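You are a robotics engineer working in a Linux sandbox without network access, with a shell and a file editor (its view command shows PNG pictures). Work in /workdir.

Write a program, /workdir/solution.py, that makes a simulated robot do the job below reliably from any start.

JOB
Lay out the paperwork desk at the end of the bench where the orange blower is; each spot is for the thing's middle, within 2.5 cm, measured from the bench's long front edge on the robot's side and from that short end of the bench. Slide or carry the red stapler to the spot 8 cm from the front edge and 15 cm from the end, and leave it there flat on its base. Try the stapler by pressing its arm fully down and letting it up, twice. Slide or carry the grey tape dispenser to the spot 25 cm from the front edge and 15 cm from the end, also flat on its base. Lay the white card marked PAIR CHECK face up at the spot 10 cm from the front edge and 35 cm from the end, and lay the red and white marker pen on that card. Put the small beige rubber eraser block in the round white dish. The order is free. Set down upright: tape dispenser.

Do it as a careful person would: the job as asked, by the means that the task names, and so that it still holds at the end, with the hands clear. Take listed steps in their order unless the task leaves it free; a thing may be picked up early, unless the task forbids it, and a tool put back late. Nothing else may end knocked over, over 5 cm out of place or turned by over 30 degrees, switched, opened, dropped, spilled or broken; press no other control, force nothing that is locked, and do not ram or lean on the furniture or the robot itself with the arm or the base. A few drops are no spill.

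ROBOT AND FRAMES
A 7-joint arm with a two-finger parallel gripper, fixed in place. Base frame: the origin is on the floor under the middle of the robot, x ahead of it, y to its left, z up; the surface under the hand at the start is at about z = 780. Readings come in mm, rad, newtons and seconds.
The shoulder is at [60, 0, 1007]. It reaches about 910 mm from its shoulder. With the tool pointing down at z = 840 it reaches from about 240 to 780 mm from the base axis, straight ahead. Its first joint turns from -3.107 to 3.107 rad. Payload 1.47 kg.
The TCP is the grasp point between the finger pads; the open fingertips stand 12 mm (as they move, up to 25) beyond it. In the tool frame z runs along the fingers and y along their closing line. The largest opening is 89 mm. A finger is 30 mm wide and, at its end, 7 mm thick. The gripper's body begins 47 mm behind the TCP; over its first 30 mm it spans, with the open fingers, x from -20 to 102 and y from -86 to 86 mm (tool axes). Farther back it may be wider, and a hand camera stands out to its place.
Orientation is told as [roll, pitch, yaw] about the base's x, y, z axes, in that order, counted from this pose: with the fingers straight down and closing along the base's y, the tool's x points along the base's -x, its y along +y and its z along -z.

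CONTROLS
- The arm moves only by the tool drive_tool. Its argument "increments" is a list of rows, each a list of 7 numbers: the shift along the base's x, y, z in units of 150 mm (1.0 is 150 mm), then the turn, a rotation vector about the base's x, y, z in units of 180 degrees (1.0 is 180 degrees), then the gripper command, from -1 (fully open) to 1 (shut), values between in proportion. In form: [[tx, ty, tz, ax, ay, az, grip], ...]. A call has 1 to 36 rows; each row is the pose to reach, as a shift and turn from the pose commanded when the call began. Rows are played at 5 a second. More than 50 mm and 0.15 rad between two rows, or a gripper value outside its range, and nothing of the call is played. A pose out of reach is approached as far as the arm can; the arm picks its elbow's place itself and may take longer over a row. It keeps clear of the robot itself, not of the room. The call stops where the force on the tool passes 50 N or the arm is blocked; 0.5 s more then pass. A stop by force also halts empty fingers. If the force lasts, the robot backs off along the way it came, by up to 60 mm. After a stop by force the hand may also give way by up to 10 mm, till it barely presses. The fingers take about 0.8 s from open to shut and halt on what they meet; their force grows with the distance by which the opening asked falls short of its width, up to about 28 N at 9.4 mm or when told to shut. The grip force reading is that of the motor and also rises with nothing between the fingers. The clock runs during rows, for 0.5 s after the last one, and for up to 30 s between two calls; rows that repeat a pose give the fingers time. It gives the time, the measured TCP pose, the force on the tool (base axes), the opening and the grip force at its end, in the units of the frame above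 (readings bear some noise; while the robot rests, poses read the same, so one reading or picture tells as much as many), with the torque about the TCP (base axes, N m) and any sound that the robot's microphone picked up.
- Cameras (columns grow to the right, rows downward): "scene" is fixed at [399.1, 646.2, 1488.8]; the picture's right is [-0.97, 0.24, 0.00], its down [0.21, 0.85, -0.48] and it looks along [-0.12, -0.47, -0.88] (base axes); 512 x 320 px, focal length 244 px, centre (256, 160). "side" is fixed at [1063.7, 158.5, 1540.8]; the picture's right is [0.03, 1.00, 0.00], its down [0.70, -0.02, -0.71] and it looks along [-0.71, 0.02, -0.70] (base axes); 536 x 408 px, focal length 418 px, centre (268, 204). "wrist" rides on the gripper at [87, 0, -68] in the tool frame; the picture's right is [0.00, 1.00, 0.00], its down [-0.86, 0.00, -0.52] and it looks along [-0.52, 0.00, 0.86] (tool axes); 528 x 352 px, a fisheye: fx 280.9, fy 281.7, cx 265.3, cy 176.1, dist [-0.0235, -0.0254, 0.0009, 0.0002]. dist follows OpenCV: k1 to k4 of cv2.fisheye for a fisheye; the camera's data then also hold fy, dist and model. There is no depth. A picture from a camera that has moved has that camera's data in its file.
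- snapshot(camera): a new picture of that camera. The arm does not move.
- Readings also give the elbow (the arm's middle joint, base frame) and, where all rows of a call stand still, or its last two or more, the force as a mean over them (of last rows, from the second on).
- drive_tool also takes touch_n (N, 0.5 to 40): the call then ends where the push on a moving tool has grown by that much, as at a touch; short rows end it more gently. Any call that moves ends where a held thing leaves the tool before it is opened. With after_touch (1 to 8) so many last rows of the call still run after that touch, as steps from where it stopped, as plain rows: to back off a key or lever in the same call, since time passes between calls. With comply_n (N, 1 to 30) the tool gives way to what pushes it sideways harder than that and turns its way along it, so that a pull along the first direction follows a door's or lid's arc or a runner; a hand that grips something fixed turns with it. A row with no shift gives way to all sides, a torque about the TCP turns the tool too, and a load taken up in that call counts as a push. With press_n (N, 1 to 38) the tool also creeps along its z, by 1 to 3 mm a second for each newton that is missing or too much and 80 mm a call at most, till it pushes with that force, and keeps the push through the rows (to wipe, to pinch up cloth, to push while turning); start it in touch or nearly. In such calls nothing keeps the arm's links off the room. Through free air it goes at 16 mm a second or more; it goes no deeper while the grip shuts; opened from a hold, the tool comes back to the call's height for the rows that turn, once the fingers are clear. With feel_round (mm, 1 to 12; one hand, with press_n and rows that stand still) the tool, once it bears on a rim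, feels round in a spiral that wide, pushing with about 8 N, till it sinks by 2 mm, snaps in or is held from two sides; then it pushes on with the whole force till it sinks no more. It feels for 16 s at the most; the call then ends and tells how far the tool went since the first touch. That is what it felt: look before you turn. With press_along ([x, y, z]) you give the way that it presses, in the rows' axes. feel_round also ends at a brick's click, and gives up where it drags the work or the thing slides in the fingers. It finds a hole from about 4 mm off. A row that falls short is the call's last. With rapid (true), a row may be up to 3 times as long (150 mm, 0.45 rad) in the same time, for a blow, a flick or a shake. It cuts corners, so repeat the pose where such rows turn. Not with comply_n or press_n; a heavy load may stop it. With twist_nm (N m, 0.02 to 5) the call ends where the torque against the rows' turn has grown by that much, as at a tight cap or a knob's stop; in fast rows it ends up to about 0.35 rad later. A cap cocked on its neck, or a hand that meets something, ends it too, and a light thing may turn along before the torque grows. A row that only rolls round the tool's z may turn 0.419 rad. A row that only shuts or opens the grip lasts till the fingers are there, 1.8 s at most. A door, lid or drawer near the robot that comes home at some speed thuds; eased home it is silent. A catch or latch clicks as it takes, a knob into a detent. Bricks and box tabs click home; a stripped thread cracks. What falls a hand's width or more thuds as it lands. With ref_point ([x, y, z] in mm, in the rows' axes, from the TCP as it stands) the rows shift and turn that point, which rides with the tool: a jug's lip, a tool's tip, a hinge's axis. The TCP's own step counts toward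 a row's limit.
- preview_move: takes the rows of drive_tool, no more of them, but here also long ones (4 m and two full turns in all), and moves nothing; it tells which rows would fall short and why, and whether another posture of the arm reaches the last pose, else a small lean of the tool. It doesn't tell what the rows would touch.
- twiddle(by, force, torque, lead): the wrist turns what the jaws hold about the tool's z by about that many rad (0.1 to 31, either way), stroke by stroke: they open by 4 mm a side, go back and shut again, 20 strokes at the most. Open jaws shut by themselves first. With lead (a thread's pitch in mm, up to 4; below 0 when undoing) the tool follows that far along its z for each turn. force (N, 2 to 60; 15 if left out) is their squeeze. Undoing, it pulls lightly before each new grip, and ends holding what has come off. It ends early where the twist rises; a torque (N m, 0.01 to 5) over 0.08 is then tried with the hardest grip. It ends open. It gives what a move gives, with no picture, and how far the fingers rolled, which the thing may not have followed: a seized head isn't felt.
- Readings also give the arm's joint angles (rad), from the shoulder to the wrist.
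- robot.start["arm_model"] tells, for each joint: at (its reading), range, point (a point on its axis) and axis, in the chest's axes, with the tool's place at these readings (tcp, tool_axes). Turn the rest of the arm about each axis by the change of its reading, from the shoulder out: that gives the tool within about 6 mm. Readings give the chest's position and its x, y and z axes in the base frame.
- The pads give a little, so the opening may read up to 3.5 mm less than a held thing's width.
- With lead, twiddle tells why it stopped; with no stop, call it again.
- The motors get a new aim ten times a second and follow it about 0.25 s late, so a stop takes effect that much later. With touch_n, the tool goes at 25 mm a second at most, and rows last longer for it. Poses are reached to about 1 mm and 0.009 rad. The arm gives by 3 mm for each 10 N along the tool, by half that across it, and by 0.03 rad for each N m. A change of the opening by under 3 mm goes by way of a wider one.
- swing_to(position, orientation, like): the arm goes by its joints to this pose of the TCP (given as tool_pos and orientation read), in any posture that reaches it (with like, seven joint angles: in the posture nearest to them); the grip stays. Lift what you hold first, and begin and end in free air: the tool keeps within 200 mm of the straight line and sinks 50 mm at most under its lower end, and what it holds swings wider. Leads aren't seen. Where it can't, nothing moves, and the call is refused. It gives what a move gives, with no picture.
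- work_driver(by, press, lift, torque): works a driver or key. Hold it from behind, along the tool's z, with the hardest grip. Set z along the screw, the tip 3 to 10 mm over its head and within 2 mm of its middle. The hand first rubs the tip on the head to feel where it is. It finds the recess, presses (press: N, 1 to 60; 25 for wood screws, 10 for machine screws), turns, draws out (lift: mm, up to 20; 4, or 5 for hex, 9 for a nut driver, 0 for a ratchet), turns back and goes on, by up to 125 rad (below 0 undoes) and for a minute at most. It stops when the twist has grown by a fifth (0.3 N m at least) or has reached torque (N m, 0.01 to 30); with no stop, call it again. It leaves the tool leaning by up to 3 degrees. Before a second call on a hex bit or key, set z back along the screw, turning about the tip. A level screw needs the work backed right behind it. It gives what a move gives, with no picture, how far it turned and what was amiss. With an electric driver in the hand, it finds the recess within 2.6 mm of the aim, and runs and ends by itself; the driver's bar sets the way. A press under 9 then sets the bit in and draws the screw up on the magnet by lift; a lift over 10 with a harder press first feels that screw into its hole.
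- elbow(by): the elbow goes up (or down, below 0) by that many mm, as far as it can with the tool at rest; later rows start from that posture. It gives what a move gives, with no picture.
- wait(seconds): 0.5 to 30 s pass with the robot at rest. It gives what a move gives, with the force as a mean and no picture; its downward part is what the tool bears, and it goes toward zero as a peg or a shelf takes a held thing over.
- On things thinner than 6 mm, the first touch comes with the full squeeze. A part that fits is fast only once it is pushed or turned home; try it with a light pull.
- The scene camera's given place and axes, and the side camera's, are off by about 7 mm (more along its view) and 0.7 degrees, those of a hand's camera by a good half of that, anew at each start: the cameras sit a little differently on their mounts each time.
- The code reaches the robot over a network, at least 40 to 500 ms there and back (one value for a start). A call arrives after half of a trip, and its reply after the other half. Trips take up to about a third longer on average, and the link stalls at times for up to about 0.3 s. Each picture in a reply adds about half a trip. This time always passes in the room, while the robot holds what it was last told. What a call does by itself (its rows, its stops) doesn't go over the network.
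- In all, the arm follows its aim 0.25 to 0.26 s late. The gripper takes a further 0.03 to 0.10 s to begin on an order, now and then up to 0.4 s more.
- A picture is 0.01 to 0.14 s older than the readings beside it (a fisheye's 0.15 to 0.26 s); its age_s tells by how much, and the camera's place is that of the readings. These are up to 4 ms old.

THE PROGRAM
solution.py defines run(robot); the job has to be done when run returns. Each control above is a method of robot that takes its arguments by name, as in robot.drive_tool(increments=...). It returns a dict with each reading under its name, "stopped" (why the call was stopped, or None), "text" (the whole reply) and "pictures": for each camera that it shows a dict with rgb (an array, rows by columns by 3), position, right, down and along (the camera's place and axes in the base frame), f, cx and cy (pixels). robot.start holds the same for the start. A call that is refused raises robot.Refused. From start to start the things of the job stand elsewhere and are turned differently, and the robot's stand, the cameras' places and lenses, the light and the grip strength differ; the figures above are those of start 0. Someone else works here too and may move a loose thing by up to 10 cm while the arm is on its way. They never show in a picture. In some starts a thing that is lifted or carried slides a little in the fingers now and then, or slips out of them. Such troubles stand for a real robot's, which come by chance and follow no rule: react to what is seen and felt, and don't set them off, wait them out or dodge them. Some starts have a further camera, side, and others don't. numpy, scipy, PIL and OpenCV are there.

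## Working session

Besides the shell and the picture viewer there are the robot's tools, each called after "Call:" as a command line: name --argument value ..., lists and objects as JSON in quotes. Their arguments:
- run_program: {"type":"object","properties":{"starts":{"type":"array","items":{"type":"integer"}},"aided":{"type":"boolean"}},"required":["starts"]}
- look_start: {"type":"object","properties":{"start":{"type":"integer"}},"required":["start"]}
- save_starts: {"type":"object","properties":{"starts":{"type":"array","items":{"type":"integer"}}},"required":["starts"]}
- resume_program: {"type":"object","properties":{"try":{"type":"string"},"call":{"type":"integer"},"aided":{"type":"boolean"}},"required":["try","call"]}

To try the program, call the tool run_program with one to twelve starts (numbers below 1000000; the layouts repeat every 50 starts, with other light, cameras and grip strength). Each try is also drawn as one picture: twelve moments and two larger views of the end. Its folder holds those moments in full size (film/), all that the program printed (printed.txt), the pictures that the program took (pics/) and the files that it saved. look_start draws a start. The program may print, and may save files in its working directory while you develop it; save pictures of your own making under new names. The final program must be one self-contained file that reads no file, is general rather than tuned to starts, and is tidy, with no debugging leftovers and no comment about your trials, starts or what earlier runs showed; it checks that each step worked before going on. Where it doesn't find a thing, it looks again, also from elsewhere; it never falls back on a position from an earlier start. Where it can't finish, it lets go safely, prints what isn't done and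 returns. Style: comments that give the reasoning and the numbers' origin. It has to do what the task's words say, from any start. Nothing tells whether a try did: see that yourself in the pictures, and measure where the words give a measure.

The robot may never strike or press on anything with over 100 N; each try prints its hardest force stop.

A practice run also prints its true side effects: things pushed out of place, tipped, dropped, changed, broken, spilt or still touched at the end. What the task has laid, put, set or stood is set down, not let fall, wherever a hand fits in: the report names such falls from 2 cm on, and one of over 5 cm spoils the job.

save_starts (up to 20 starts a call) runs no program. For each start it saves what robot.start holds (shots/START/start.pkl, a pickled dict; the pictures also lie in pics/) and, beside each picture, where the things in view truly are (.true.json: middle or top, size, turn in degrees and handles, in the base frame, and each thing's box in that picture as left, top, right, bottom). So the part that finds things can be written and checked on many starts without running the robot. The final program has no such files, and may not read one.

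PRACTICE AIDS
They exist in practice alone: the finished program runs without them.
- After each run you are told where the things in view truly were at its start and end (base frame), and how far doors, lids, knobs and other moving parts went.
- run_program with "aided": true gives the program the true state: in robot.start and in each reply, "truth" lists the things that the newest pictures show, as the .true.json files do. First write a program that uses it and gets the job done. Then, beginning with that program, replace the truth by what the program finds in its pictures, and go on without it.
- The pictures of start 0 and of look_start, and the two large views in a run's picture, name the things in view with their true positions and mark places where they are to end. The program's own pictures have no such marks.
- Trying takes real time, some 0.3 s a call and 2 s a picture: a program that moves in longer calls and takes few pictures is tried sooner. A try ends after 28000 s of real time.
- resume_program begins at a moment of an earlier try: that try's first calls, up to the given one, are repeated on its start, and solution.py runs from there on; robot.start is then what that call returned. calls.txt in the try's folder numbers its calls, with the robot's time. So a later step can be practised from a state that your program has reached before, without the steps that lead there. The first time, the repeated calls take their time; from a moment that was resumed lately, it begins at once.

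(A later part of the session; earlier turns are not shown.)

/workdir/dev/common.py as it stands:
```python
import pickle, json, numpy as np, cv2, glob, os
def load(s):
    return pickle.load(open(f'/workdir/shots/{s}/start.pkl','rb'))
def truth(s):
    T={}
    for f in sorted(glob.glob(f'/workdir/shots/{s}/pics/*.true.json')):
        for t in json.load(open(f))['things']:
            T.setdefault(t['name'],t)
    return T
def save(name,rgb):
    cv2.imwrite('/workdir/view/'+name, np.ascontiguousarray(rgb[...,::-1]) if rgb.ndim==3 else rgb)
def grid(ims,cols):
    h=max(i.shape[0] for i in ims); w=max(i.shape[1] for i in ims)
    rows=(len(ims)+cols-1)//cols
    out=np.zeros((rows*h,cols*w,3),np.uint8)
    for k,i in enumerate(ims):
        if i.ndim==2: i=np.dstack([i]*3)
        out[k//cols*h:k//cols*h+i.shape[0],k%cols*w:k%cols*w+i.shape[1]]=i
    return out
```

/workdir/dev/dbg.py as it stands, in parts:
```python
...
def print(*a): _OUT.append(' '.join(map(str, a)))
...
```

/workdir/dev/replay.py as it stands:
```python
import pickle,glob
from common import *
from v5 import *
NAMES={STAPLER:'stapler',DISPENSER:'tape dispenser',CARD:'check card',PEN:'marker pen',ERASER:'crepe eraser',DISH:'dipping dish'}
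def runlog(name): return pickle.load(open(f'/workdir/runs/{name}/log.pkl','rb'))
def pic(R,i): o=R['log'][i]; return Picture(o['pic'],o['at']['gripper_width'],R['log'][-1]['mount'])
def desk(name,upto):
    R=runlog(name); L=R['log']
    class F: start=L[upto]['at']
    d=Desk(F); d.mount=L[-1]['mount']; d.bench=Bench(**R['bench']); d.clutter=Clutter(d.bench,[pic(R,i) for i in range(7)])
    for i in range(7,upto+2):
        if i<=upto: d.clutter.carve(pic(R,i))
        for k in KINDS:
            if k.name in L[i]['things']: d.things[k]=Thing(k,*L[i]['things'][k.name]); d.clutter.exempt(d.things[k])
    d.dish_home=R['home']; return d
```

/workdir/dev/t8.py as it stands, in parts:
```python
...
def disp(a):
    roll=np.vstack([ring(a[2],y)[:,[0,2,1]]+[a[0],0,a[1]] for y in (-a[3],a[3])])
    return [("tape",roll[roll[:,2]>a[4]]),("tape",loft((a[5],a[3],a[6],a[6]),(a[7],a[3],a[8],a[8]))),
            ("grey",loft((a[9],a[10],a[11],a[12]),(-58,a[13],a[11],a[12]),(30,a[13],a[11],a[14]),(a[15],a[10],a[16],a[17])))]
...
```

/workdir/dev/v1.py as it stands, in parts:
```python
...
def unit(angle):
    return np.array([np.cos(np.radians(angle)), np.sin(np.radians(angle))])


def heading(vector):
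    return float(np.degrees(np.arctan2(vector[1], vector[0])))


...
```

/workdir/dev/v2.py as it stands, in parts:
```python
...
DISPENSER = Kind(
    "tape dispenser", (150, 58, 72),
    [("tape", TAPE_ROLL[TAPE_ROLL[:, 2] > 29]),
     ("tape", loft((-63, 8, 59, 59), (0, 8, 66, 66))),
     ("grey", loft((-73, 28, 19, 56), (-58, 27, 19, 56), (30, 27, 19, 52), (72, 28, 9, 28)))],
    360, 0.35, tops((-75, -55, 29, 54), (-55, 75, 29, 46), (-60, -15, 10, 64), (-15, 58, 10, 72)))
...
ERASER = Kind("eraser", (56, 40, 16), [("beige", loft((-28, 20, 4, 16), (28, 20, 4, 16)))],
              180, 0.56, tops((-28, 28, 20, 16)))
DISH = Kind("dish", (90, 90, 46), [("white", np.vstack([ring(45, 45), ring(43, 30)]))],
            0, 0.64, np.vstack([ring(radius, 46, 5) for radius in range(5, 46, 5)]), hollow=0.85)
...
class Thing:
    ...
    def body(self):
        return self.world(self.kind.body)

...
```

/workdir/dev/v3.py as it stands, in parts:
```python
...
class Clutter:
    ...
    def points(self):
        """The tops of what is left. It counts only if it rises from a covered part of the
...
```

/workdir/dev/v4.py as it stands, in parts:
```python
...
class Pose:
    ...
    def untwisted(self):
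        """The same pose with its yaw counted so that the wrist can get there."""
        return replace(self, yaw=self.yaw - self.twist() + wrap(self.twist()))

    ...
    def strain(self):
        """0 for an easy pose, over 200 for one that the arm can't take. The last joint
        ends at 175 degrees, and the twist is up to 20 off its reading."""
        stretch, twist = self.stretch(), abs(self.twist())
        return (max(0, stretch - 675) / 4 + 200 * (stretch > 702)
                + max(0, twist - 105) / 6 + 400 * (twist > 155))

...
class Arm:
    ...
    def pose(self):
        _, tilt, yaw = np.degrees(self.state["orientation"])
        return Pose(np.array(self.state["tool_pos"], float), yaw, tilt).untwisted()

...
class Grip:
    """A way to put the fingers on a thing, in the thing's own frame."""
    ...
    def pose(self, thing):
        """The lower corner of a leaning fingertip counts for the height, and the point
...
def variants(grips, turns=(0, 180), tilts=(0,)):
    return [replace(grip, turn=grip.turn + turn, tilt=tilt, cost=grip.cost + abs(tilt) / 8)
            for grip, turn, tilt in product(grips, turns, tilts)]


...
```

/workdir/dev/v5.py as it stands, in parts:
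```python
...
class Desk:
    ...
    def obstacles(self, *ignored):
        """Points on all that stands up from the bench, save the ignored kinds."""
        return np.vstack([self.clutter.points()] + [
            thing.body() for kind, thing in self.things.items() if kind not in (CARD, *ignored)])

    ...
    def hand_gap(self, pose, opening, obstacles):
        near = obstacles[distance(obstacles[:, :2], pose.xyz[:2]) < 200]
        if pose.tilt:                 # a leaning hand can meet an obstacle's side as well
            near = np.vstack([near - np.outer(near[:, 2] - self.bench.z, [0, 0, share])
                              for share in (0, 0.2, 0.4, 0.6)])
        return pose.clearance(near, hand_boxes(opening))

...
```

```bash
cd /workdir; sed -n 80,150p runs/044_start45/dbg.txt; cat runs/044_start45/printed.txt | head -30
```

```text
      #72 t174 drive r12 uv[198, 111] h46.2 rpy[0, 0, 135] w58.1 F[0.21, -0.11, -6.18] j3 1.3 {'touch_n': 4.0}  
      #73 t177 drive r11 uv[143, 139] h44.9 rpy[0, 0, 135] w58.1 F[-0.14, -0.04, -6.09] j3 1.6 {'touch_n': 4.0}  
      #74 t181 drive r11 uv[139, 210] h44.5 rpy[0, 0, 135] w58.1 F[-0.19, 0.06, -6.18] j3 1.9 {'touch_n': 4.0}  
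      #75 t183 drive r5 uv[147, 231] h45.5 rpy[0, 0, 135] w58.1 F[0.08, 0.14, -6.37] j3 2.0 {'touch_n': 4.0}  
      #76 t184 drive r3 uv[148, 230] h45.6 rpy[0, 0, 135] w58.1 F[-0.16, -0.16, -6.09] j3 2.0 {'touch_n': 4.0}  
      #77 t188 drive r14 uv[147, 230] h34.1 rpy[0, 0, 135] w58.1 F[0.6, -0.3, -6.3] j3 2.0 {'touch_n': 8.1} TOUCH 
      #78 t189 drive r3 uv[147, 230] h34.1 rpy[0, 0, 134] w66.9 F[0.09, 0.18, -0.7] j3 2.0   
      #79 t191 drive r8 uv[147, 232] h158.7 rpy[0, 0, 134] w66.9 F[-0.19, -0.56, 0.33] j3 1.7   
      #80 t193 drive r3 uv[147, 232] h158.6 rpy[0, 0, 134] w88.7 F[0.17, 0.0, -0.03] j3 1.7   
    fit[17] tape dispenser [147, 230] yaw-45 s0.84 err [-0.5 -0.3] -0 z36
about to draw the dish back to its place
      #82 t201 drive r33 uv[159, 309] h226.7 rpy[0, 8, -90] w88.7 F[-0.09, 0.02, 0.17] j3 2.1   
    fit[18] dish [141, 327] yaw0 s1.00 err [-0.8 -0.4] 0 z23
there is no room for the hand at the dish
      #84 t207 drive r21 uv[306, 156] h197.7 rpy[0, 30, -136] w88.7 F[0.31, -0.2, 0.26] j3 2.6   
    fit[19] marker pen [306, 198] yaw147 s0.97 err [-0.4 -1.6] -1 z9
      #86 t211 drive r10 uv[470, 125] h196.8 rpy[0, 30, -159] w88.7 F[-0.1, 0.01, 0.22] j3 2.5   
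    fit[20] card [483, 160] yaw135 s1.00 err [-1.5  0.2] -0 z1
      #88 t214 drive r9 uv[564, 12] h197.7 rpy[0, 30, 180] w88.7 F[0.06, -0.37, 0.06] j3 2.5   
    fit[21] stapler [595, 40] yaw-45 s1.00 err [-0.9  0.4] 0 z16
      #90 t219 drive r21 uv[160, 187] h197.2 rpy[0, 30, -117] w88.7 F[0.02, 0.22, 0.06] j3 2.6   
    fit[22] tape dispenser [145, 230] yaw-45 s0.81 err [-1.6  1. ] -0 z36
      #92 t222 drive r8 uv[150, 290] h198.9 rpy[0, 30, -119] w88.7 F[0.26, 0.21, 0.15] j3 2.4   
    fit[23] dish [141, 327] yaw0 s1.00 err [-0.9 -0.5] 0 z23
    fit[24] eraser [138, 329] yaw72 s0.95 err [-0.5  0.7] 1 z16
about to draw the dish back to its place
      #95 t226 drive r11 uv[159, 311] h216.1 rpy[0, 8, -90] w88.7 F[-0.03, -0.08, -0.36] j3 2.3   
    fit[25] dish [141, 327] yaw0 s0.99 err [-0.6 -0.5] 0 z23
there is no room for the hand at the dish
      #97 t232 drive r21 uv[305, 157] h197.1 rpy[0, 30, -135] w88.7 F[0.04, -0.04, -0.29] j3 2.7   
    fit[26] marker pen [306, 197] yaw147 s0.97 err [-0.5 -1.9] -1 z9
      #99 t236 drive r10 uv[466, 122] h198.9 rpy[0, 30, -159] w88.7 F[0.35, -0.34, -0.04] j3 2.6   
    fit[27] card [483, 160] yaw135 s1.00 err [-1.4  0.2] -0 z1
      #101 t239 drive r9 uv[565, 9] h198.0 rpy[0, 30, 180] w88.7 F[-0.07, -0.18, -0.17] j3 2.6   
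    fit[28] stapler [595, 40] yaw-45 s1.00 err [-1.   0.4] 0 z16
      #103 t244 drive r21 uv[158, 192] h196.5 rpy[0, 30, -117] w88.7 F[-0.01, 0.23, -0.1] j3 2.6   
    fit[29] tape dispenser [145, 230] yaw-45 s0.82 err [-1.8  0.9] -0 z36
      #105 t247 drive r7 uv[152, 288] h199.2 rpy[0, 30, -120] w88.7 F[0.01, 0.51, 0.16] j3 2.4   
    fit[30] dish [141, 327] yaw0 s1.00 err [-0.8 -0.5] 0 z23
    fit[31] eraser [138, 329] yaw71 s0.94 err [-0.5  0.9] 0 z16
about to draw the dish back to its place
      #108 t251 drive r11 uv[158, 310] h207.3 rpy[0, 8, -90] w88.7 F[-0.16, -0.16, 0.25] j3 2.3   
    fit[32] dish [141, 327] yaw0 s1.00 err [-0.7 -0.5] 0 z23
      #110 t257 drive r23 uv[124, 310] h219.0 rpy[0, 8, -180] w88.7 F[-0.04, -0.03, 0.24] j3 2.1   
    fit[33] dish [141, 327] yaw0 s1.00 err [-1.1 -0.3] 0 z23
there is no room for the hand at the dish
      #112 t264 drive r23 uv[305, 155] h198.5 rpy[0, 30, -136] w88.7 F[0.1, -0.43, 0.15] j3 2.3   
    fit[34] marker pen [306, 197] yaw147 s0.97 err [-0.4 -2. ] -1 z9
      #114 t267 drive r10 uv[467, 122] h196.7 rpy[0, 30, -158] w88.7 F[0.4, -0.18, 0.37] j3 2.3   
    fit[35] card [483, 160] yaw135 s1.00 err [-1.4  0.1] -0 z1
      #116 t270 drive r9 uv[565, 11] h196.9 rpy[0, 30, 179] w88.7 F[-0.02, -0.31, -0.38] j3 2.4   
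    fit[36] stapler [594, 40] yaw-45 s1.00 err [-1.4  0.5] 0 z16
UNWIND [-2.098, 1.525, 2.377, 2.864, -1.178, 1.379, 0.871]
      #118 t272 drive r5 uv[565, 12] h289.1 rpy[0, 30, 179] w88.7 F[-0.2, 0.39, 0.2] j3 2.6   
      #119 t277 swing r0 uv[670, 115] h298.1 rpy[0, 30, 180] w88.7 F[0.3, 0.6, 0.0] j3 0.5   
      #120 t282 drive r25 uv[157, 192] h197.2 rpy[0, 30, -117] w88.7 F[-0.03, 0.35, 0.06] j3 0.9   
    fit[37] tape dispenser [146, 230] yaw-45 s0.83 err [-1.4  0.7] -0 z36
      #122 t285 drive r7 uv[151, 287] h197.1 rpy[0, 30, -119] w88.7 F[0.28, 0.38, -0.07] j3 1.3   
    fit[38] dish [141, 327] yaw0 s1.00 err [-1.1 -0.6] 0 z23
    fit[39] eraser [138, 329] yaw72 s0.98 err [-0.7  0.5] 1 z16
not done: draw the dish back to its placeerase tape dish <there is no room for the hand at the dish> dish <there is no room for the hand at the dish> dish <there is no room for the hand at the dish> <UNWIND [-2.098, 1.525, 2.377, 2.864, -1.178, 1.379, 0.871]> <not done: draw the dish back to its place> | STOPs 0
off: [446.8, 19.5, 146.2] pen 183 eraser 2 dish 78.2
cpu 26 pictures 40
```

```bash
cd /workdir/dev; cat v4.py
```

```text
from v3 import *
# ----------------------------------------------------------------------- arm

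SHOULDER = np.array([60.0, 0.0, 1007.0])


class Trouble(Exception):
    """A step can't be done."""


class Slip(Trouble):
    """A thing has slid in the fingers, or out of them."""


@dataclass
class Pose:
    xyz: np.ndarray
    yaw: float
    tilt: float = 0.0

    def __post_init__(self):
        self.axes = tool_axes(self.yaw, self.tilt)

    @staticmethod
    def of_camera(xy, z, yaw, tilt):
        return Pose(np.append(xy, z) - tool_axes(yaw, tilt) @ CAMERA_IN_TOOL, yaw, tilt)

    def raised(self, by):
        return replace(self, xyz=self.xyz + [0, 0, by])

    def backed_to(self, z):
        """Drawn back along the fingers till the TCP is at this height."""
        return replace(self, xyz=self.xyz + self.axes[:, 2] * (z - self.xyz[2]) / self.axes[2, 2])

    def twist(self):
        """The wrist's last joint is at mid-range when the camera faces away from the robot."""
        return self.yaw - heading(self.xyz) + 180

    def untwisted(self):
        """The same pose with its yaw counted so that the wrist can get there."""
        return replace(self, yaw=self.yaw - self.twist() + wrap(self.twist()))

    def towards(self, other, count):
        return [Pose(self.xyz + share * (other.xyz - self.xyz),
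                     self.yaw + share * (other.yaw - self.yaw),
                     self.tilt + share * (other.tilt - self.tilt))
                for share in np.arange(1, count + 1) / count]

    def stretch(self):
        """Distance of the wrist, 247 mm behind the TCP, from the shoulder; 712 at most."""
        return distance(self.xyz - 247 * self.axes[:, 2], SHOULDER)

    def within_reach(self):
        """Drawn in towards the robot, at the same height, if the arm can't stretch so far."""
        return replace(self, xyz=self.xyz - np.append(
            1.15 * max(0, self.stretch() - 695) * unit(heading(self.xyz)), 0))

    def strain(self):
        """0 for an easy pose, over 200 for one that the arm can't take. The last joint
        ends at 175 degrees, and the twist is up to 20 off its reading."""
        stretch, twist = self.stretch(), abs(self.twist())
        return (max(0, stretch - 675) / 4 + 200 * (stretch > 702)
                + max(0, twist - 105) / 6 + 400 * (twist > 155))

    def clearance(self, points, boxes):
        """Least gap between the points and boxes of the hand that come in along the
        fingers. The boxes are taken as solid from one side of the hand to the other."""
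        x, y, z = ((points - self.xyz) @ self.axes).T
        y = np.abs(y)
        return min(np.max([xs[0] - x, x - xs[1], y - ys[1], z - zs[1]], axis=0).min(initial=99)
                   for xs, ys, zs in boxes)


def hand_boxes(opening):
    return finger_boxes(opening) + PALM_BOXES


def hand_points(opening):
    """Points all over the side of the hand that faces the work, in the tool frame."""
    return np.vstack([tops((*xs, ys[1], zs[1])) for xs, ys, zs in hand_boxes(opening)])


ANY_HAND = np.vstack([hand_points(FULL_OPENING), hand_points(20)])[::3]


class Arm:
    def __init__(self, robot):
        self.robot = robot
        self.state = robot.start
        self.grip = None

    @property
    def pose(self):
        _, tilt, yaw = np.degrees(self.state["orientation"])
        return Pose(np.array(self.state["tool_pos"], float), yaw, tilt).untwisted()

    @property
    def opening(self):
        return self.state["gripper_width"]

    def push(self):
        """The upward force on the tool, as a mean at rest: one reading may be 1 N off."""
        if self.state.get("mean force") is None:
            self.state = self.robot.wait(seconds=0.5)
        return self.state["mean force"][2]

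    def laden(self):
        """Whether anything is between the shut fingers; the pen, at 16 mm, is the thinnest."""
        return self.grip == 1 and self.opening > 8

    def wound(self):
        """The arm picks its own posture. With the wrist flipped over, it soon runs into its
        joints' ends; with the elbow low, it sweeps over the bench."""
        joints = np.abs(self.state["joint angles"])
        return joints[4] > 1.7 or joints[::2].max() > 2.95 or self.state["elbow"][2] < 1100

    def swing(self, pose):
        """Goes to a pose by the joints, ending with the elbow up and the wrist at mid-range.
        False, with nothing moved, where the robot finds no such way."""
        try:
            self.state = self.robot.swing_to(
                position=pose.xyz.tolist(),
                orientation=np.radians([0, pose.tilt, pose.yaw]).tolist(),
                like=[np.radians(heading(pose.xyz)), -0.5, 0, 1.7, 0, 1.4, 0])
        except self.robot.Refused:
            return False
        return True

    def drive(self, rows, **options):
        self.state = self.robot.drive_tool(
            increments=[[*map(float, row), self.grip] for row in rows], **options)
        return not self.state["stopped"]

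    def follow(self, poses, step=40.0, **options):
        """Goes through the poses, step mm a row. False if the robot stopped on the way."""
        path, last = [], self.pose
        for pose in poses:
            # Under 5 degrees a row keeps a call's whole turn under half a circle.
            turn = np.hypot(pose.yaw - last.yaw, pose.tilt - last.tilt)
            count = int(max(distance(pose.xyz, last.xyz) / step, turn / 4.9)) + 1
            path += last.towards(pose, count)
            last = pose
        for first in range(0, len(path), 34):         # a call takes 36 rows
            part = path[first:first + 34]
            now = Rotation.from_euler("xyz", self.state["orientation"]).as_matrix() @ TOOL_DOWN
            rows = [[*(pose.xyz - self.state["tool_pos"]) / 150,
                     *Rotation.from_matrix(pose.axes @ now.T).as_rotvec() / np.pi] for pose in part]
            # The arm lags by 0.25 s and a picture by as much again: two rows of rest.
            if not self.drive(rows + rows[-1:] * 2, **options) or not self.near(part[-1], 9):
                return False
        return True

    def near(self, pose, gap):
        now = self.pose
        return (distance(now.xyz, pose.xyz) < gap
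                and np.hypot(wrap(now.yaw - pose.yaw), now.tilt - pose.tilt) < 3)

    def go(self, pose, step=40.0, **options):
        """Goes to a pose, and once more if it ended short. True if it got there."""
        arrived = self.follow([pose], step, **options)
        if arrived and not self.near(pose, 1.5):
            arrived = self.follow([pose], step, **options)
        return arrived and self.near(pose, 5)

    def ease(self, pose, way, **options):
        """Goes to a pose from behind, along this way, to within half a mm. The joints move in
        steps that make about 1 mm, so the last stretch is asked for a little at a time."""
        going = self.follow([replace(pose, xyz=pose.xyz - 1.5 * way)], step=4, **options)
        for _ in range(15):
            if not going or (pose.xyz - self.pose.xyz) @ way < 0.5:
                break
            going = self.drive([[*(0.4 * way / 150), 0, 0, 0]] * 2, **options)

    def set_opening(self, opening):
        grip = float(np.clip(1 - 2 * opening / FULL_OPENING, -1, 1))
        if grip != self.grip:
            self.grip = grip
            self.drive([[0.0] * 6] * 3)


# ------------------------------------------------------------------ planning


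@dataclass
class Grip:
    """A way to put the fingers on a thing, in the thing's own frame."""
    x: float                          # along its length
    tips: float                       # height of the fingertips over its base
    width: float                      # the opening while they work
    opening: float                    # the opening on the way in and out
    cost: float                       # how much worse than the best way, as mm of clearance
    turn: float = 0.0                 # of the tool against the thing
    tilt: float = 0.0
    y: float = 0.0                    # across it
    firm: bool = True                 # False: only good for getting it out of a corner

    def pose(self, thing):
        """The lower corner of a leaning fingertip counts for the height, and the point
        12 mm up the pad for the place."""
        yaw, lean = thing.yaw + self.turn, np.radians(self.tilt)
        height = self.tips + 15 * abs(np.sin(lean)) + 12 * np.cos(lean)
        pad = thing.world(np.array([self.x, self.y, height]))
        return Pose(pad - (tip_length(self.width) - 12) * tool_axes(yaw, self.tilt)[:, 2],
                    yaw, self.tilt)


def variants(grips, turns=(0, 180), tilts=(0,)):
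    return [replace(grip, turn=grip.turn + turn, tilt=tilt, cost=grip.cost + abs(tilt) / 8)
            for grip, turn, tilt in product(grips, turns, tilts)]


LEANS = (0, 12, 24, 34, -12)
ALL_ROUND = range(0, 360, 15)
# Low, in the middle and with 7 mm to spare beside each finger is best. The other grips
# are for things that stand close to their neighbours.
GRIPS = {
    # Leaning fingers would meet the stapler's thin base at one point and let it swivel,
    # so they take it higher up, by its arm.
    STAPLER: [grip for x in (0, -18, 18, -36, 36, 54) for spare in (14, 9)
              for tips, tilts in ((5, (0,)), (22, LEANS))
              for cost in [abs(x) / 8 + (tips - 5) / 4 + (14 - spare) / 2]
              for grip in variants([Grip(x, tips, 36, 36 + spare, cost)], tilts=tilts)],
    # Hemmed in on both sides, the dispenser can still be lifted by its roll of tape.
    DISPENSER: variants([Grip(x, tips, 58, 58 + spare,
                              abs(x) / 3 + (tips - 12) / 4 + (14 - spare) / 2, firm=abs(x) < 20)
                         for x in (0, -14, 14, -45, 45) for tips in (12, 20, 28)
                         for spare in (14, 9)]
                        + [Grip(28, 57, 19, 34, 14)], tilts=LEANS),
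    PEN: variants([Grip(x, 2.5, 16, 34, abs(x) / 5) for x in (0, -15, 15, -30, 30)], tilts=(0, 15)),
    # Only when held upright by its narrow side does the eraser fit into the dish with the fingers.
    ERASER: (variants([Grip(0, 3, 40, 56, 0), Grip(0, 6, 40, 49, 4)], tilts=(0, 12, -12))
             + variants([Grip(x, 3, 40, 50, 2 + abs(x) / 8, firm=False) for x in (0, -16, 16)]
                        + [Grip(0, 3, 56, 66, 3 + abs(y) / 6, turn=90, y=y, firm=False)
                           for y in (0, -12, 12)], tilts=(0, 12, 24, 36, 48, -12, -20))),
    # The card is too thin to pinch: shut fingers press on it and slide it.
    CARD: variants([Grip(x, 2, 0, 0, abs(x) / 8 + abs(y) / 6, y=y)
                    for x in (0, -30, 30) for y in (0, -20, 20)], ALL_ROUND, (0, 12)),
    # Fingers spread inside the dish, above an eraser on its floor, drag it.
    DISH: variants([Grip(0, 29, 52, 30, 0)], ALL_ROUND, (0, 8)),
}
# Near the front of the stapler's arm, where its top is 57 mm high.
PRESSES = variants([Grip(-41, 57, 0, 0, 0)], (0, 90, 180, 270))


def shoves(kind, end):
    """Shut fingers, which stand out by up to 22 mm, low down and 6 mm off one end of a thing."""
    return variants([Grip(end * (kind.size[0] / 2 + 22 + 6), kind.size[2] / 6, 0, 0, 0)],
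                    (0, 90, 180, 270), LEANS)


def crowding(clearance):
    """Cost of a gap: none from 12 mm on, and steep below the 3 mm that fits may be off."""
    return np.maximum(0, 12 - clearance) * 0.7 + np.maximum(0, 3 - clearance) * 5


def cheapest(options, further):
    """The least (cost, option) once further(option), which is slow and never below 0, is added."""
    best = (np.inf, None)
    for cost, option in sorted(options, key=lambda pair: pair[0]):
        if cost < best[0]:
            best = min(best, (cost + further(option), option), key=lambda pair: pair[0])
    return best


def underside(thing, grip):
    """Points under the hand and the thing that it holds."""
    pose = grip.pose(thing)
    return np.vstack([hand_points(grip.width) @ pose.axes.T + pose.xyz,
                      thing.world(thing.kind.body * [1, 1, 0])])


def plan_route(bench, obstacles, thing, goal, grip, toll):
    """The cheapest way for a held thing to its goal, as (xy, yaw, lift needed) every 15 mm.
    It turns at one place. Each mm that it must be lifted adds toll to the cost of a mm of
    the way, and obstacles close beside it or the bench's edge add some too."""
    ends = np.array([thing.xy, goal.xy])
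    grid = Grid(5.0, ends.min(axis=0) - 260, ends.max(axis=0) + 260)
    heights = grid.heights(obstacles - [0, 0, bench.z])
    margin = bench.margins(grid.xy).min(axis=-1)
    patch = Grid(grid.step, (-150, -150), (151, 151))

    def lift_needed(yaw):
        below = underside(replace(thing, xy=np.zeros(2), yaw=yaw, z=0.0), grip)
        shape = patch.heights(-below)     # mirrored, as a dilation wants it
        return ndimage.grey_dilation(heights, footprint=shape > -1000, structure=shape).clip(0)

    def price(lift):
        return (1 + toll * (lift + 0.3 * ndimage.maximum_filter(lift, size=7))
                + np.interp(margin, (15, 30, 50, 65), (200, 20, 3, 0)))

    def spread(lift, source):
        index = np.arange(lift.size).reshape(lift.shape)
        cost = price(lift).ravel()
        one, two, length = [], [], []
        for a, b, long in ((index[1:], index[:-1], 1), (index[:, 1:], index[:, :-1], 1),
                           (index[1:, 1:], index[:-1, :-1], 1.414),
                           (index[1:, :-1], index[:-1, 1:], 1.414)):
            one.append(a.ravel())
            two.append(b.ravel())
            length.append(long * (cost[one[-1]] + cost[two[-1]]) / 2)
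        graph = sparse.csr_matrix((np.hstack(length), (np.hstack(one), np.hstack(two))),
                                  shape=(lift.size,) * 2)
        return dijkstra(graph, False, index[grid.cells(source)], return_predecessors=True)

    def trace(before, cell):
        cells = [cell]
        while before[cells[-1]] >= 0:
            cells.append(before[cells[-1]])
        return cells

    yaws = np.linspace(thing.yaw, goal.yaw, int(abs(goal.yaw - thing.yaw) / 15) + 2)
    lifts = [lift_needed(yaw) for yaw in yaws]
    turning = np.max(lifts, axis=0)
    (out, to_start), (home, to_goal) = spread(lifts[0], thing.xy), spread(lifts[-1], goal.xy)
    corner = np.argmin(out + home + 10 * price(turning).ravel())
    first, second = trace(to_start, corner)[::-1], trace(to_goal, corner)
    turn = [corner] * len(yaws)
    xy = grid.xy.reshape(-1, 2)[first + turn + second]
    xy[0], xy[-1] = ends
    yaw = np.r_[[thing.yaw] * len(first), yaws, [goal.yaw] * len(second)]
    lift = np.r_[lifts[0].ravel()[first], turning.ravel()[turn], lifts[-1].ravel()[second]]
    # At both ends the hand is known to fit, whatever the coarse raster says.
    lift[(distance(xy, ends[0]) < 14) | (distance(xy, ends[1]) < 14)] = 0
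    lift = ndimage.maximum_filter1d(lift, 11)
    xy[2:-2] = ndimage.uniform_filter1d(xy, 5, axis=0)[2:-2]
    return [(xy[k], yaw[k], lift[k]) for k in [*range(0, len(xy) - 2, 3), -1]]
```

```bash
cd /workdir/dev; sed -n 1,75p v1.py; cat v3.py; cat > t50.py <<'E'
from replay import *
import sys
d=desk(sys.argv[1],int(sys.argv[2]))
dish=d.things[DISH]; disp=d.things[DISPENSER]
print('dish',d.bench.uv(dish.xy) if hasattr(d.bench,'uv') else dish.xy,'disp',disp.xy,disp.yaw,'home',d.dish_home, 'along',heading(d.bench.along))
obs=d.obstacles(DISH,ERASER); cl=d.clutter.points(); db=disp.body()
goal=replace(dish,xy=d.dish_home+48.5*unit(heading(d.dish_home-disp.xy)))
for g in variants([Grip(0,29,52,30,0)],range(0,360,30),(0,8,16,24,-8,-16)):
    p=g.pose(dish).untwisted(); q=g.pose(goal).untwisted()
    print(f'turn {g.turn:4.0f} tilt {g.tilt:3.0f} yaw {p.yaw:5.0f} strain {p.strain():6.1f} here clutter {d.hand_gap(p,52,cl):6.1f} disp {d.hand_gap(p,52,db):6.1f} | goal clutter {d.hand_gap(q,60,cl):6.1f} disp {d.hand_gap(q,60,db):6.1f}')
E
python t50.py 044_start45 18
```

```text
"""Lays out the paperwork desk: stapler, tape dispenser, card, pen and eraser.

A survey with the wrist camera finds the bench's edges, a height map of the clutter
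and the outlines of the things. Each step then looks again from close up, picks the
grip and the way that keep clearest of everything, and checks its result. At the end
the whole desk is looked over, and whatever has gone amiss is done again.

Lengths are in mm, angles in degrees and places in the base frame unless a comment
says otherwise. The planners' costs are weighed against mm of clearance given up.
"""
from copy import copy
from dataclasses import dataclass, replace
from itertools import combinations, product

import cv2
import numpy as np
from scipy import ndimage, sparse
from scipy.optimize import least_squares
from scipy.sparse.csgraph import dijkstra
from scipy.spatial import cKDTree
from scipy.spatial.transform import Rotation

# ------------------------------------------------------------------ geometry

BENCH_Z = 780.0                       # as told; the survey measures it again
TOOL_DOWN = np.diag([-1.0, 1.0, -1.0])
CAMERA_IN_TOOL = np.array([87.0, 0.0, -68.0])
CAMERA_AXES = np.array([[0, 1, 0], [-0.856, 0, -0.517], [-0.517, 0, 0.856]])    # in the tool
FULL_OPENING = 88.7                   # as the open gripper reads


def unit(angle):
    return np.array([np.cos(np.radians(angle)), np.sin(np.radians(angle))])


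def heading(vector):
    return float(np.degrees(np.arctan2(vector[1], vector[0])))


def wrap(angle, period=360):
    return (angle + period / 2) % period - period / 2


def distance(a, b):
    return np.linalg.norm(a - b, axis=-1)


def turn_z(angle):
    c, s = unit(angle)
    return np.array([[c, -s, 0.0], [s, c, 0.0], [0.0, 0.0, 1.0]])


def tool_axes(yaw, tilt=0.0):
    """Tool turned by yaw and leant about its closing line; at a tilt of 30 the
    camera looks straight down."""
    return Rotation.from_euler("ZY", [yaw, tilt], degrees=True).as_matrix() @ TOOL_DOWN


def box(xs, ys, zs):
    return np.array(list(product(xs, ys, zs)), float)


def tip_length(opening):
    """How far the fingertips stand beyond the TCP: they ride on 55 mm links,
    from the told 12 mm when open to 25 mm half shut."""
    return np.sqrt(55.0 ** 2 - (opening / 2 - 9.0) ** 2) - 29.5


def finger_boxes(opening):
    """The finger on the tool's +y side from its tip to its knuckle, as (x, y, z) spans in
    the tool frame. Like the palm's, the sizes were felt out against the bench's edge."""
    y, tip = opening / 2, tip_length(opening)
    return [((-15, 15), (y, y + 7.5), (tip - 9, tip)),
            ((-15, 15), (y, y + 14.3), (tip - 42, tip - 9)),
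            ((-15, 15), (y, y + 22), (tip - 49, tip - 42)),
from v2 import *
# ----------------------------------------------------------------- obstacles


class Clutter:
    """Height map of all that stands on the bench and is no part of the job. Space starts
    out full, and each ray that ends on bare bench empties what it passes through."""
    LEVELS = np.arange(6.0, 200.0, 8.0)
    # No such ray passes low over the middle of a thing, so its height is capped by its
    # looks. These are the things' heights with 4 mm added; the shoes stand for the rest.
    BLOWER, SHOES, SHOE_BOX, SCALE = 190.0, 112.0, 92.0, 23.0

    def __init__(self, bench, pictures):
        self.bench = bench
        corners = np.array([bench.spot(*uv) for uv in product(*zip((0, 0), bench.WORK_AREA))])
        self.grid = Grid(4.0, corners.min(axis=0), corners.max(axis=0))
        self.ground = bench.holds(self.grid.xy, margin=12)
        self.full = np.repeat(self.ground[None], len(self.LEVELS), axis=0)
        for picture in pictures:
            self.carve(picture)
        # Worn patches and scraps of tape are never "bare", but still near the bench's colour.
        colour, seen = mosaic(self.grid, pictures, "bench", bench.z)
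        self.covered = (colour < 0.3) & seen
        self.caps = self._caps(pictures)

    def away_from(self, mask):
        if not mask.any():
            return np.full(mask.shape, np.inf)
        return ndimage.distance_transform_edt(~mask) * self.grid.step

    def _caps(self, pictures):
        def coloured(layer, level):
            colour, seen = mosaic(self.grid, pictures, layer, self.bench.z + level)
            return (colour > 0.5) & seen & self.ground

        blower = ndimage.binary_opening(coloured("orange", 50), iterations=3)
        caps = np.where(self.away_from(blower) < 60, self.BLOWER, self.SHOES)
        # Only the scale and the box are grey over more than 110 mm both ways, and only over
        # the scale can the space have been emptied to under 80 mm.
        grey = ndimage.binary_fill_holes(coloured("grey", self.SCALE))
        cores, count = ndimage.label(self.away_from(~grey) > 55)
        heights = self.full.cumprod(axis=0).sum(axis=0) * 8
        for core in range(1, count + 1):
            away = self.away_from(cores == core)
            low = np.median(heights[away < 55]) < 80
            caps[away < 82] = self.SCALE if low else self.SHOE_BOX
        return caps

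    def carve(self, picture):
        for level, full in zip(self.LEVELS, self.full):
            xy = self.grid.xy[full]
            pixels = picture.pixels(np.c_[xy, np.full(len(xy), self.bench.z + level)])
            bare = ndimage.map_coordinates(picture.layers["bare"], pixels.T[::-1], order=0)
            full[full] = bare < 0.5

    def exempt(self, thing):
        """Where a thing of the job lies, nothing else stands."""
        self.ground &= thing.gap(self.grid.xy) > 8

    def points(self):
        """The tops of what is left. It counts only if it rises from a covered part of the
        bench and overhangs that by 20 mm at most; the rest is space that no picture happened
        to show against bare bench. A shoe's heel, on a stem too thin to show, stands out
        from its sole by up to 120 mm."""
        feet = self.full[0] & self.ground
        solid = ndimage.binary_propagation(
            ndimage.binary_opening(feet & self.covered, iterations=2), mask=feet)
        soles = ndimage.binary_opening(solid & (self.caps == self.SHOES), iterations=5)
        near = self.ground & ((self.away_from(solid) < 20) | (self.away_from(soles) < 120))
        heights = np.zeros(solid.shape)
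        for level, full in zip(self.LEVELS, self.full):
            left = full & near & (level < self.caps)
            solid = left & ndimage.binary_dilation(solid, iterations=5, mask=left)
            heights[solid] = level + 8
        heights = np.minimum(heights, self.caps)
        return np.c_[self.grid.xy[heights > 0], self.bench.z + heights[heights > 0]]
dish [295.24454604 521.59810479] disp [230.47616052 448.73602499] 314.54732895478423 home [246.59100246 461.09858548] along -45.0969783903242
turn    0 tilt   0 yaw     0 strain    2.4 here clutter   -9.2 disp   17.1 | goal clutter   13.8 disp   -0.5
turn    0 tilt   8 yaw     0 strain    2.4 here clutter  -17.2 disp   20.5 | goal clutter    3.7 disp   -0.2
turn    0 tilt  16 yaw     0 strain    2.5 here clutter  -27.6 disp   19.8 | goal clutter   -6.2 disp    0.4
turn    0 tilt  24 yaw    -0 strain    2.5 here clutter  -37.2 disp   20.1 | goal clutter  -14.2 disp    1.0
turn    0 tilt  -8 yaw     0 strain    2.4 here clutter   -1.2 disp   15.4 | goal clutter   19.1 disp   -1.1
turn    0 tilt -16 yaw    -0 strain    2.4 here clutter    7.4 disp   13.5 | goal clutter   24.8 disp   -1.4
turn   30 tilt   0 yaw    30 strain    7.4 here clutter   -3.8 disp   31.8 | goal clutter   20.5 disp   11.3
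turn   30 tilt   8 yaw    30 strain    7.4 here clutter  -17.8 disp   32.8 | goal clutter    5.6 disp   10.8
turn   30 tilt  16 yaw    30 strain    7.4 here clutter  -31.9 disp   30.2 | goal clutter  -12.2 disp   10.1
turn   30 tilt  24 yaw    30 strain    7.5 here clutter  -41.9 disp   28.2 | goal clutter  -23.5 disp    9.8
turn   30 tilt  -8 yaw    30 strain    7.4 here clutter    7.9 disp   19.3 | goal clutter   30.7 disp   10.9
turn   30 tilt -16 yaw    30 strain    7.4 here clutter   19.5 disp    7.3 | goal clutter   42.2 disp   10.8
turn   60 tilt   0 yaw    60 strain  412.4 here clutter   -0.7 disp   31.8 | goal clutter   22.5 disp   11.2
turn   60 tilt   8 yaw    60 strain  412.4 here clutter  -20.2 disp   32.6 | goal clutter    5.6 disp   10.1
turn   60 tilt  16 yaw    60 strain  412.4 here clutter  -29.7 disp   29.6 | goal clutter  -12.2 disp   10.0
turn   60 tilt  24 yaw    60 strain  413.4 here clutter  -42.0 disp   27.6 | goal clutter  -28.9 disp    9.2
turn   60 tilt  -8 yaw    60 strain  412.4 here clutter   10.6 disp   18.6 | goal clutter   32.4 disp   10.5
turn   60 tilt -16 yaw    60 strain  412.4 here clutter   17.5 disp    7.2 | goal clutter   40.2 disp    9.8
turn   90 tilt   0 yaw  -270 strain    7.6 here clutter   -6.2 disp   20.8 | goal clutter   13.8 disp   -1.8
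turn   90 tilt   8 yaw  -270 strain    7.6 here clutter  -19.1 disp   20.3 | goal clutter    3.7 disp   -1.5
turn   90 tilt  16 yaw  -270 strain    7.6 here clutter  -28.4 disp   19.9 | goal clutter  -10.1 disp    0.6
turn   90 tilt  24 yaw  -270 strain    7.6 here clutter  -36.4 disp   20.2 | goal clutter  -21.2 disp    1.8
turn   90 tilt  -8 yaw  -270 strain    7.6 here clutter    0.7 disp   18.5 | goal clutter   21.7 disp   -2.2
turn   90 tilt -16 yaw  -270 strain    7.6 here clutter    4.9 disp    7.1 | goal clutter   25.8 disp   -2.2
turn  120 tilt   0 yaw  -240 strain    2.6 here clutter  -12.3 disp   14.0 | goal clutter    8.8 disp   -5.5
turn  120 tilt   8 yaw  -240 strain    2.6 here clutter  -15.0 disp   18.2 | goal clutter    4.4 disp   -4.2
turn  120 tilt  16 yaw  -240 strain    2.6 here clutter  -15.8 disp   20.2 | goal clutter   -2.0 disp   -3.2
turn  120 tilt  24 yaw  -240 strain    2.6 here clutter  -15.7 disp   20.3 | goal clutter   -4.9 disp   -2.3
turn  120 tilt  -8 yaw  -240 strain    2.6 here clutter  -11.4 disp   11.9 | goal clutter    9.7 disp   -5.8
turn  120 tilt -16 yaw  -240 strain    2.5 here clutter  -10.8 disp    9.8 | goal clutter   10.1 disp   -5.4
turn  150 tilt   0 yaw  -210 strain    0.0 here clutter  -14.6 disp   14.0 | goal clutter    8.8 disp   -5.5
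turn  150 tilt   8 yaw  -210 strain    0.0 here clutter  -12.6 disp   11.9 | goal clutter   11.2 disp   -5.5
turn  150 tilt  16 yaw  -210 strain    0.0 here clutter   -8.5 disp   10.1 | goal clutter   11.2 disp   -4.9
turn  150 tilt  24 yaw  -210 strain    0.0 here clutter   -6.7 disp    8.5 | goal clutter   12.6 disp   -5.0
turn  150 tilt  -8 yaw  -210 strain    0.0 here clutter  -15.8 disp   16.5 | goal clutter    2.4 disp   -4.1
turn  150 tilt -16 yaw  -210 strain    0.0 here clutter  -15.6 disp   18.2 | goal clutter    2.4 disp   -2.9
turn  180 tilt   0 yaw  -180 strain    0.0 here clutter   -9.2 disp   17.1 | goal clutter   13.8 disp   -0.5
turn  180 tilt   8 yaw  -180 strain    0.0 here clutter   -5.6 disp   15.4 | goal clutter   18.1 disp   -1.1
turn  180 tilt  16 yaw  -180 strain    0.0 here clutter   -4.2 disp   13.5 | goal clutter   22.8 disp   -1.4
turn  180 tilt  24 yaw  -180 strain    0.0 here clutter    2.7 disp   11.1 | goal clutter   22.8 disp   -1.7
turn  180 tilt  -8 yaw  -180 strain    0.0 here clutter  -17.2 disp   20.5 | goal clutter    3.7 disp   -0.2
turn  180 tilt -16 yaw  -180 strain    0.0 here clutter  -27.6 disp   19.8 | goal clutter   -6.2 disp    0.4
turn  210 tilt   0 yaw  -150 strain    0.0 here clutter  -19.3 disp   32.6 | goal clutter   -9.4 disp   11.3
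turn  210 tilt   8 yaw  -150 strain    0.0 here clutter  -13.3 disp   31.7 | goal clutter   -7.8 disp   10.9
turn  210 tilt  16 yaw  -150 strain    0.0 here clutter   -9.8 disp   30.3 | goal clutter    4.0 disp   10.8
turn  210 tilt  24 yaw  -150 strain    0.0 here clutter   -0.4 disp   26.0 | goal clutter   15.7 disp    9.9
turn  210 tilt  -8 yaw  -150 strain    0.0 here clutter  -19.8 disp   32.8 | goal clutter  -14.4 disp   10.8
turn  210 tilt -16 yaw  -150 strain    0.0 here clutter  -31.9 disp   30.2 | goal clutter  -19.4 disp   10.1
turn  240 tilt   0 yaw  -120 strain    0.0 here clutter  -19.7 disp   32.0 | goal clutter   -9.4 disp   11.2
turn  240 tilt   8 yaw  -120 strain    0.0 here clutter  -15.7 disp   29.6 | goal clutter   -5.5 disp   10.5
turn  240 tilt  16 yaw  -120 strain    0.0 here clutter   -9.6 disp   27.1 | goal clutter    4.1 disp    9.8
turn  240 tilt  24 yaw  -120 strain    0.0 here clutter    1.9 disp   24.2 | goal clutter   15.7 disp    9.0
turn  240 tilt  -8 yaw  -120 strain    0.0 here clutter  -20.2 disp   32.6 | goal clutter  -17.7 disp   10.1
turn  240 tilt -16 yaw  -120 strain    0.0 here clutter  -29.7 disp   29.6 | goal clutter  -20.0 disp   10.0
turn  270 tilt   0 yaw   -90 strain    0.0 here clutter   -7.4 disp   20.8 | goal clutter    2.8 disp   -1.8
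turn  270 tilt   8 yaw   -90 strain    0.0 here clutter   -4.8 disp   19.1 | goal clutter    6.8 disp   -2.2
turn  270 tilt  16 yaw   -90 strain    0.0 here clutter   -3.4 disp   16.0 | goal clutter   10.8 disp   -2.2
turn  270 tilt  24 yaw   -90 strain    0.0 here clutter    2.7 disp   12.7 | goal clutter   17.3 disp   -2.2
turn  270 tilt  -8 yaw   -90 strain    0.0 here clutter  -19.1 disp   20.3 | goal clutter    2.8 disp   -1.5
turn  270 tilt -16 yaw   -90 strain    0.0 here clutter  -28.4 disp   19.9 | goal clutter  -10.1 disp    0.6
turn  300 tilt   0 yaw   -60 strain    0.0 here clutter  -12.3 disp   14.0 | goal clutter    8.8 disp   -5.5
turn  300 tilt   8 yaw   -60 strain    0.0 here clutter  -11.4 disp   11.9 | goal clutter    9.7 disp   -5.8
turn  300 tilt  16 yaw   -60 strain    0.0 here clutter  -10.8 disp    9.8 | goal clutter   10.1 disp   -5.4
turn  300 tilt  24 yaw   -60 strain    0.0 here clutter   -6.5 disp    7.0 | goal clutter   13.8 disp   -5.3
turn  300 tilt  -8 yaw   -60 strain    0.0 here clutter  -15.0 disp   18.2 | goal clutter    4.4 disp   -4.2
turn  300 tilt -16 yaw   -60 strain    0.0 here clutter  -15.8 disp   20.2 | goal clutter   -2.0 disp   -3.2
turn  330 tilt   0 yaw   -30 strain    0.0 here clutter  -14.6 disp   14.0 | goal clutter    8.8 disp   -5.5
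turn  330 tilt   8 yaw   -30 strain    0.0 here clutter  -15.8 disp   16.5 | goal clutter    2.4 disp   -4.1
turn  330 tilt  16 yaw   -30 strain    0.0 here clutter  -15.6 disp   18.2 | goal clutter    2.4 disp   -2.9
turn  330 tilt  24 yaw   -30 strain    0.0 here clutter  -15.8 disp   19.0 | goal clutter    1.5 disp   -2.3
turn  330 tilt  -8 yaw   -30 strain    0.0 here clutter  -12.6 disp   11.9 | goal clutter   11.2 disp   -5.5
turn  330 tilt -16 yaw   -30 strain    0.0 here clutter   -8.5 disp   10.1 | goal clutter   11.2 disp   -4.9
```

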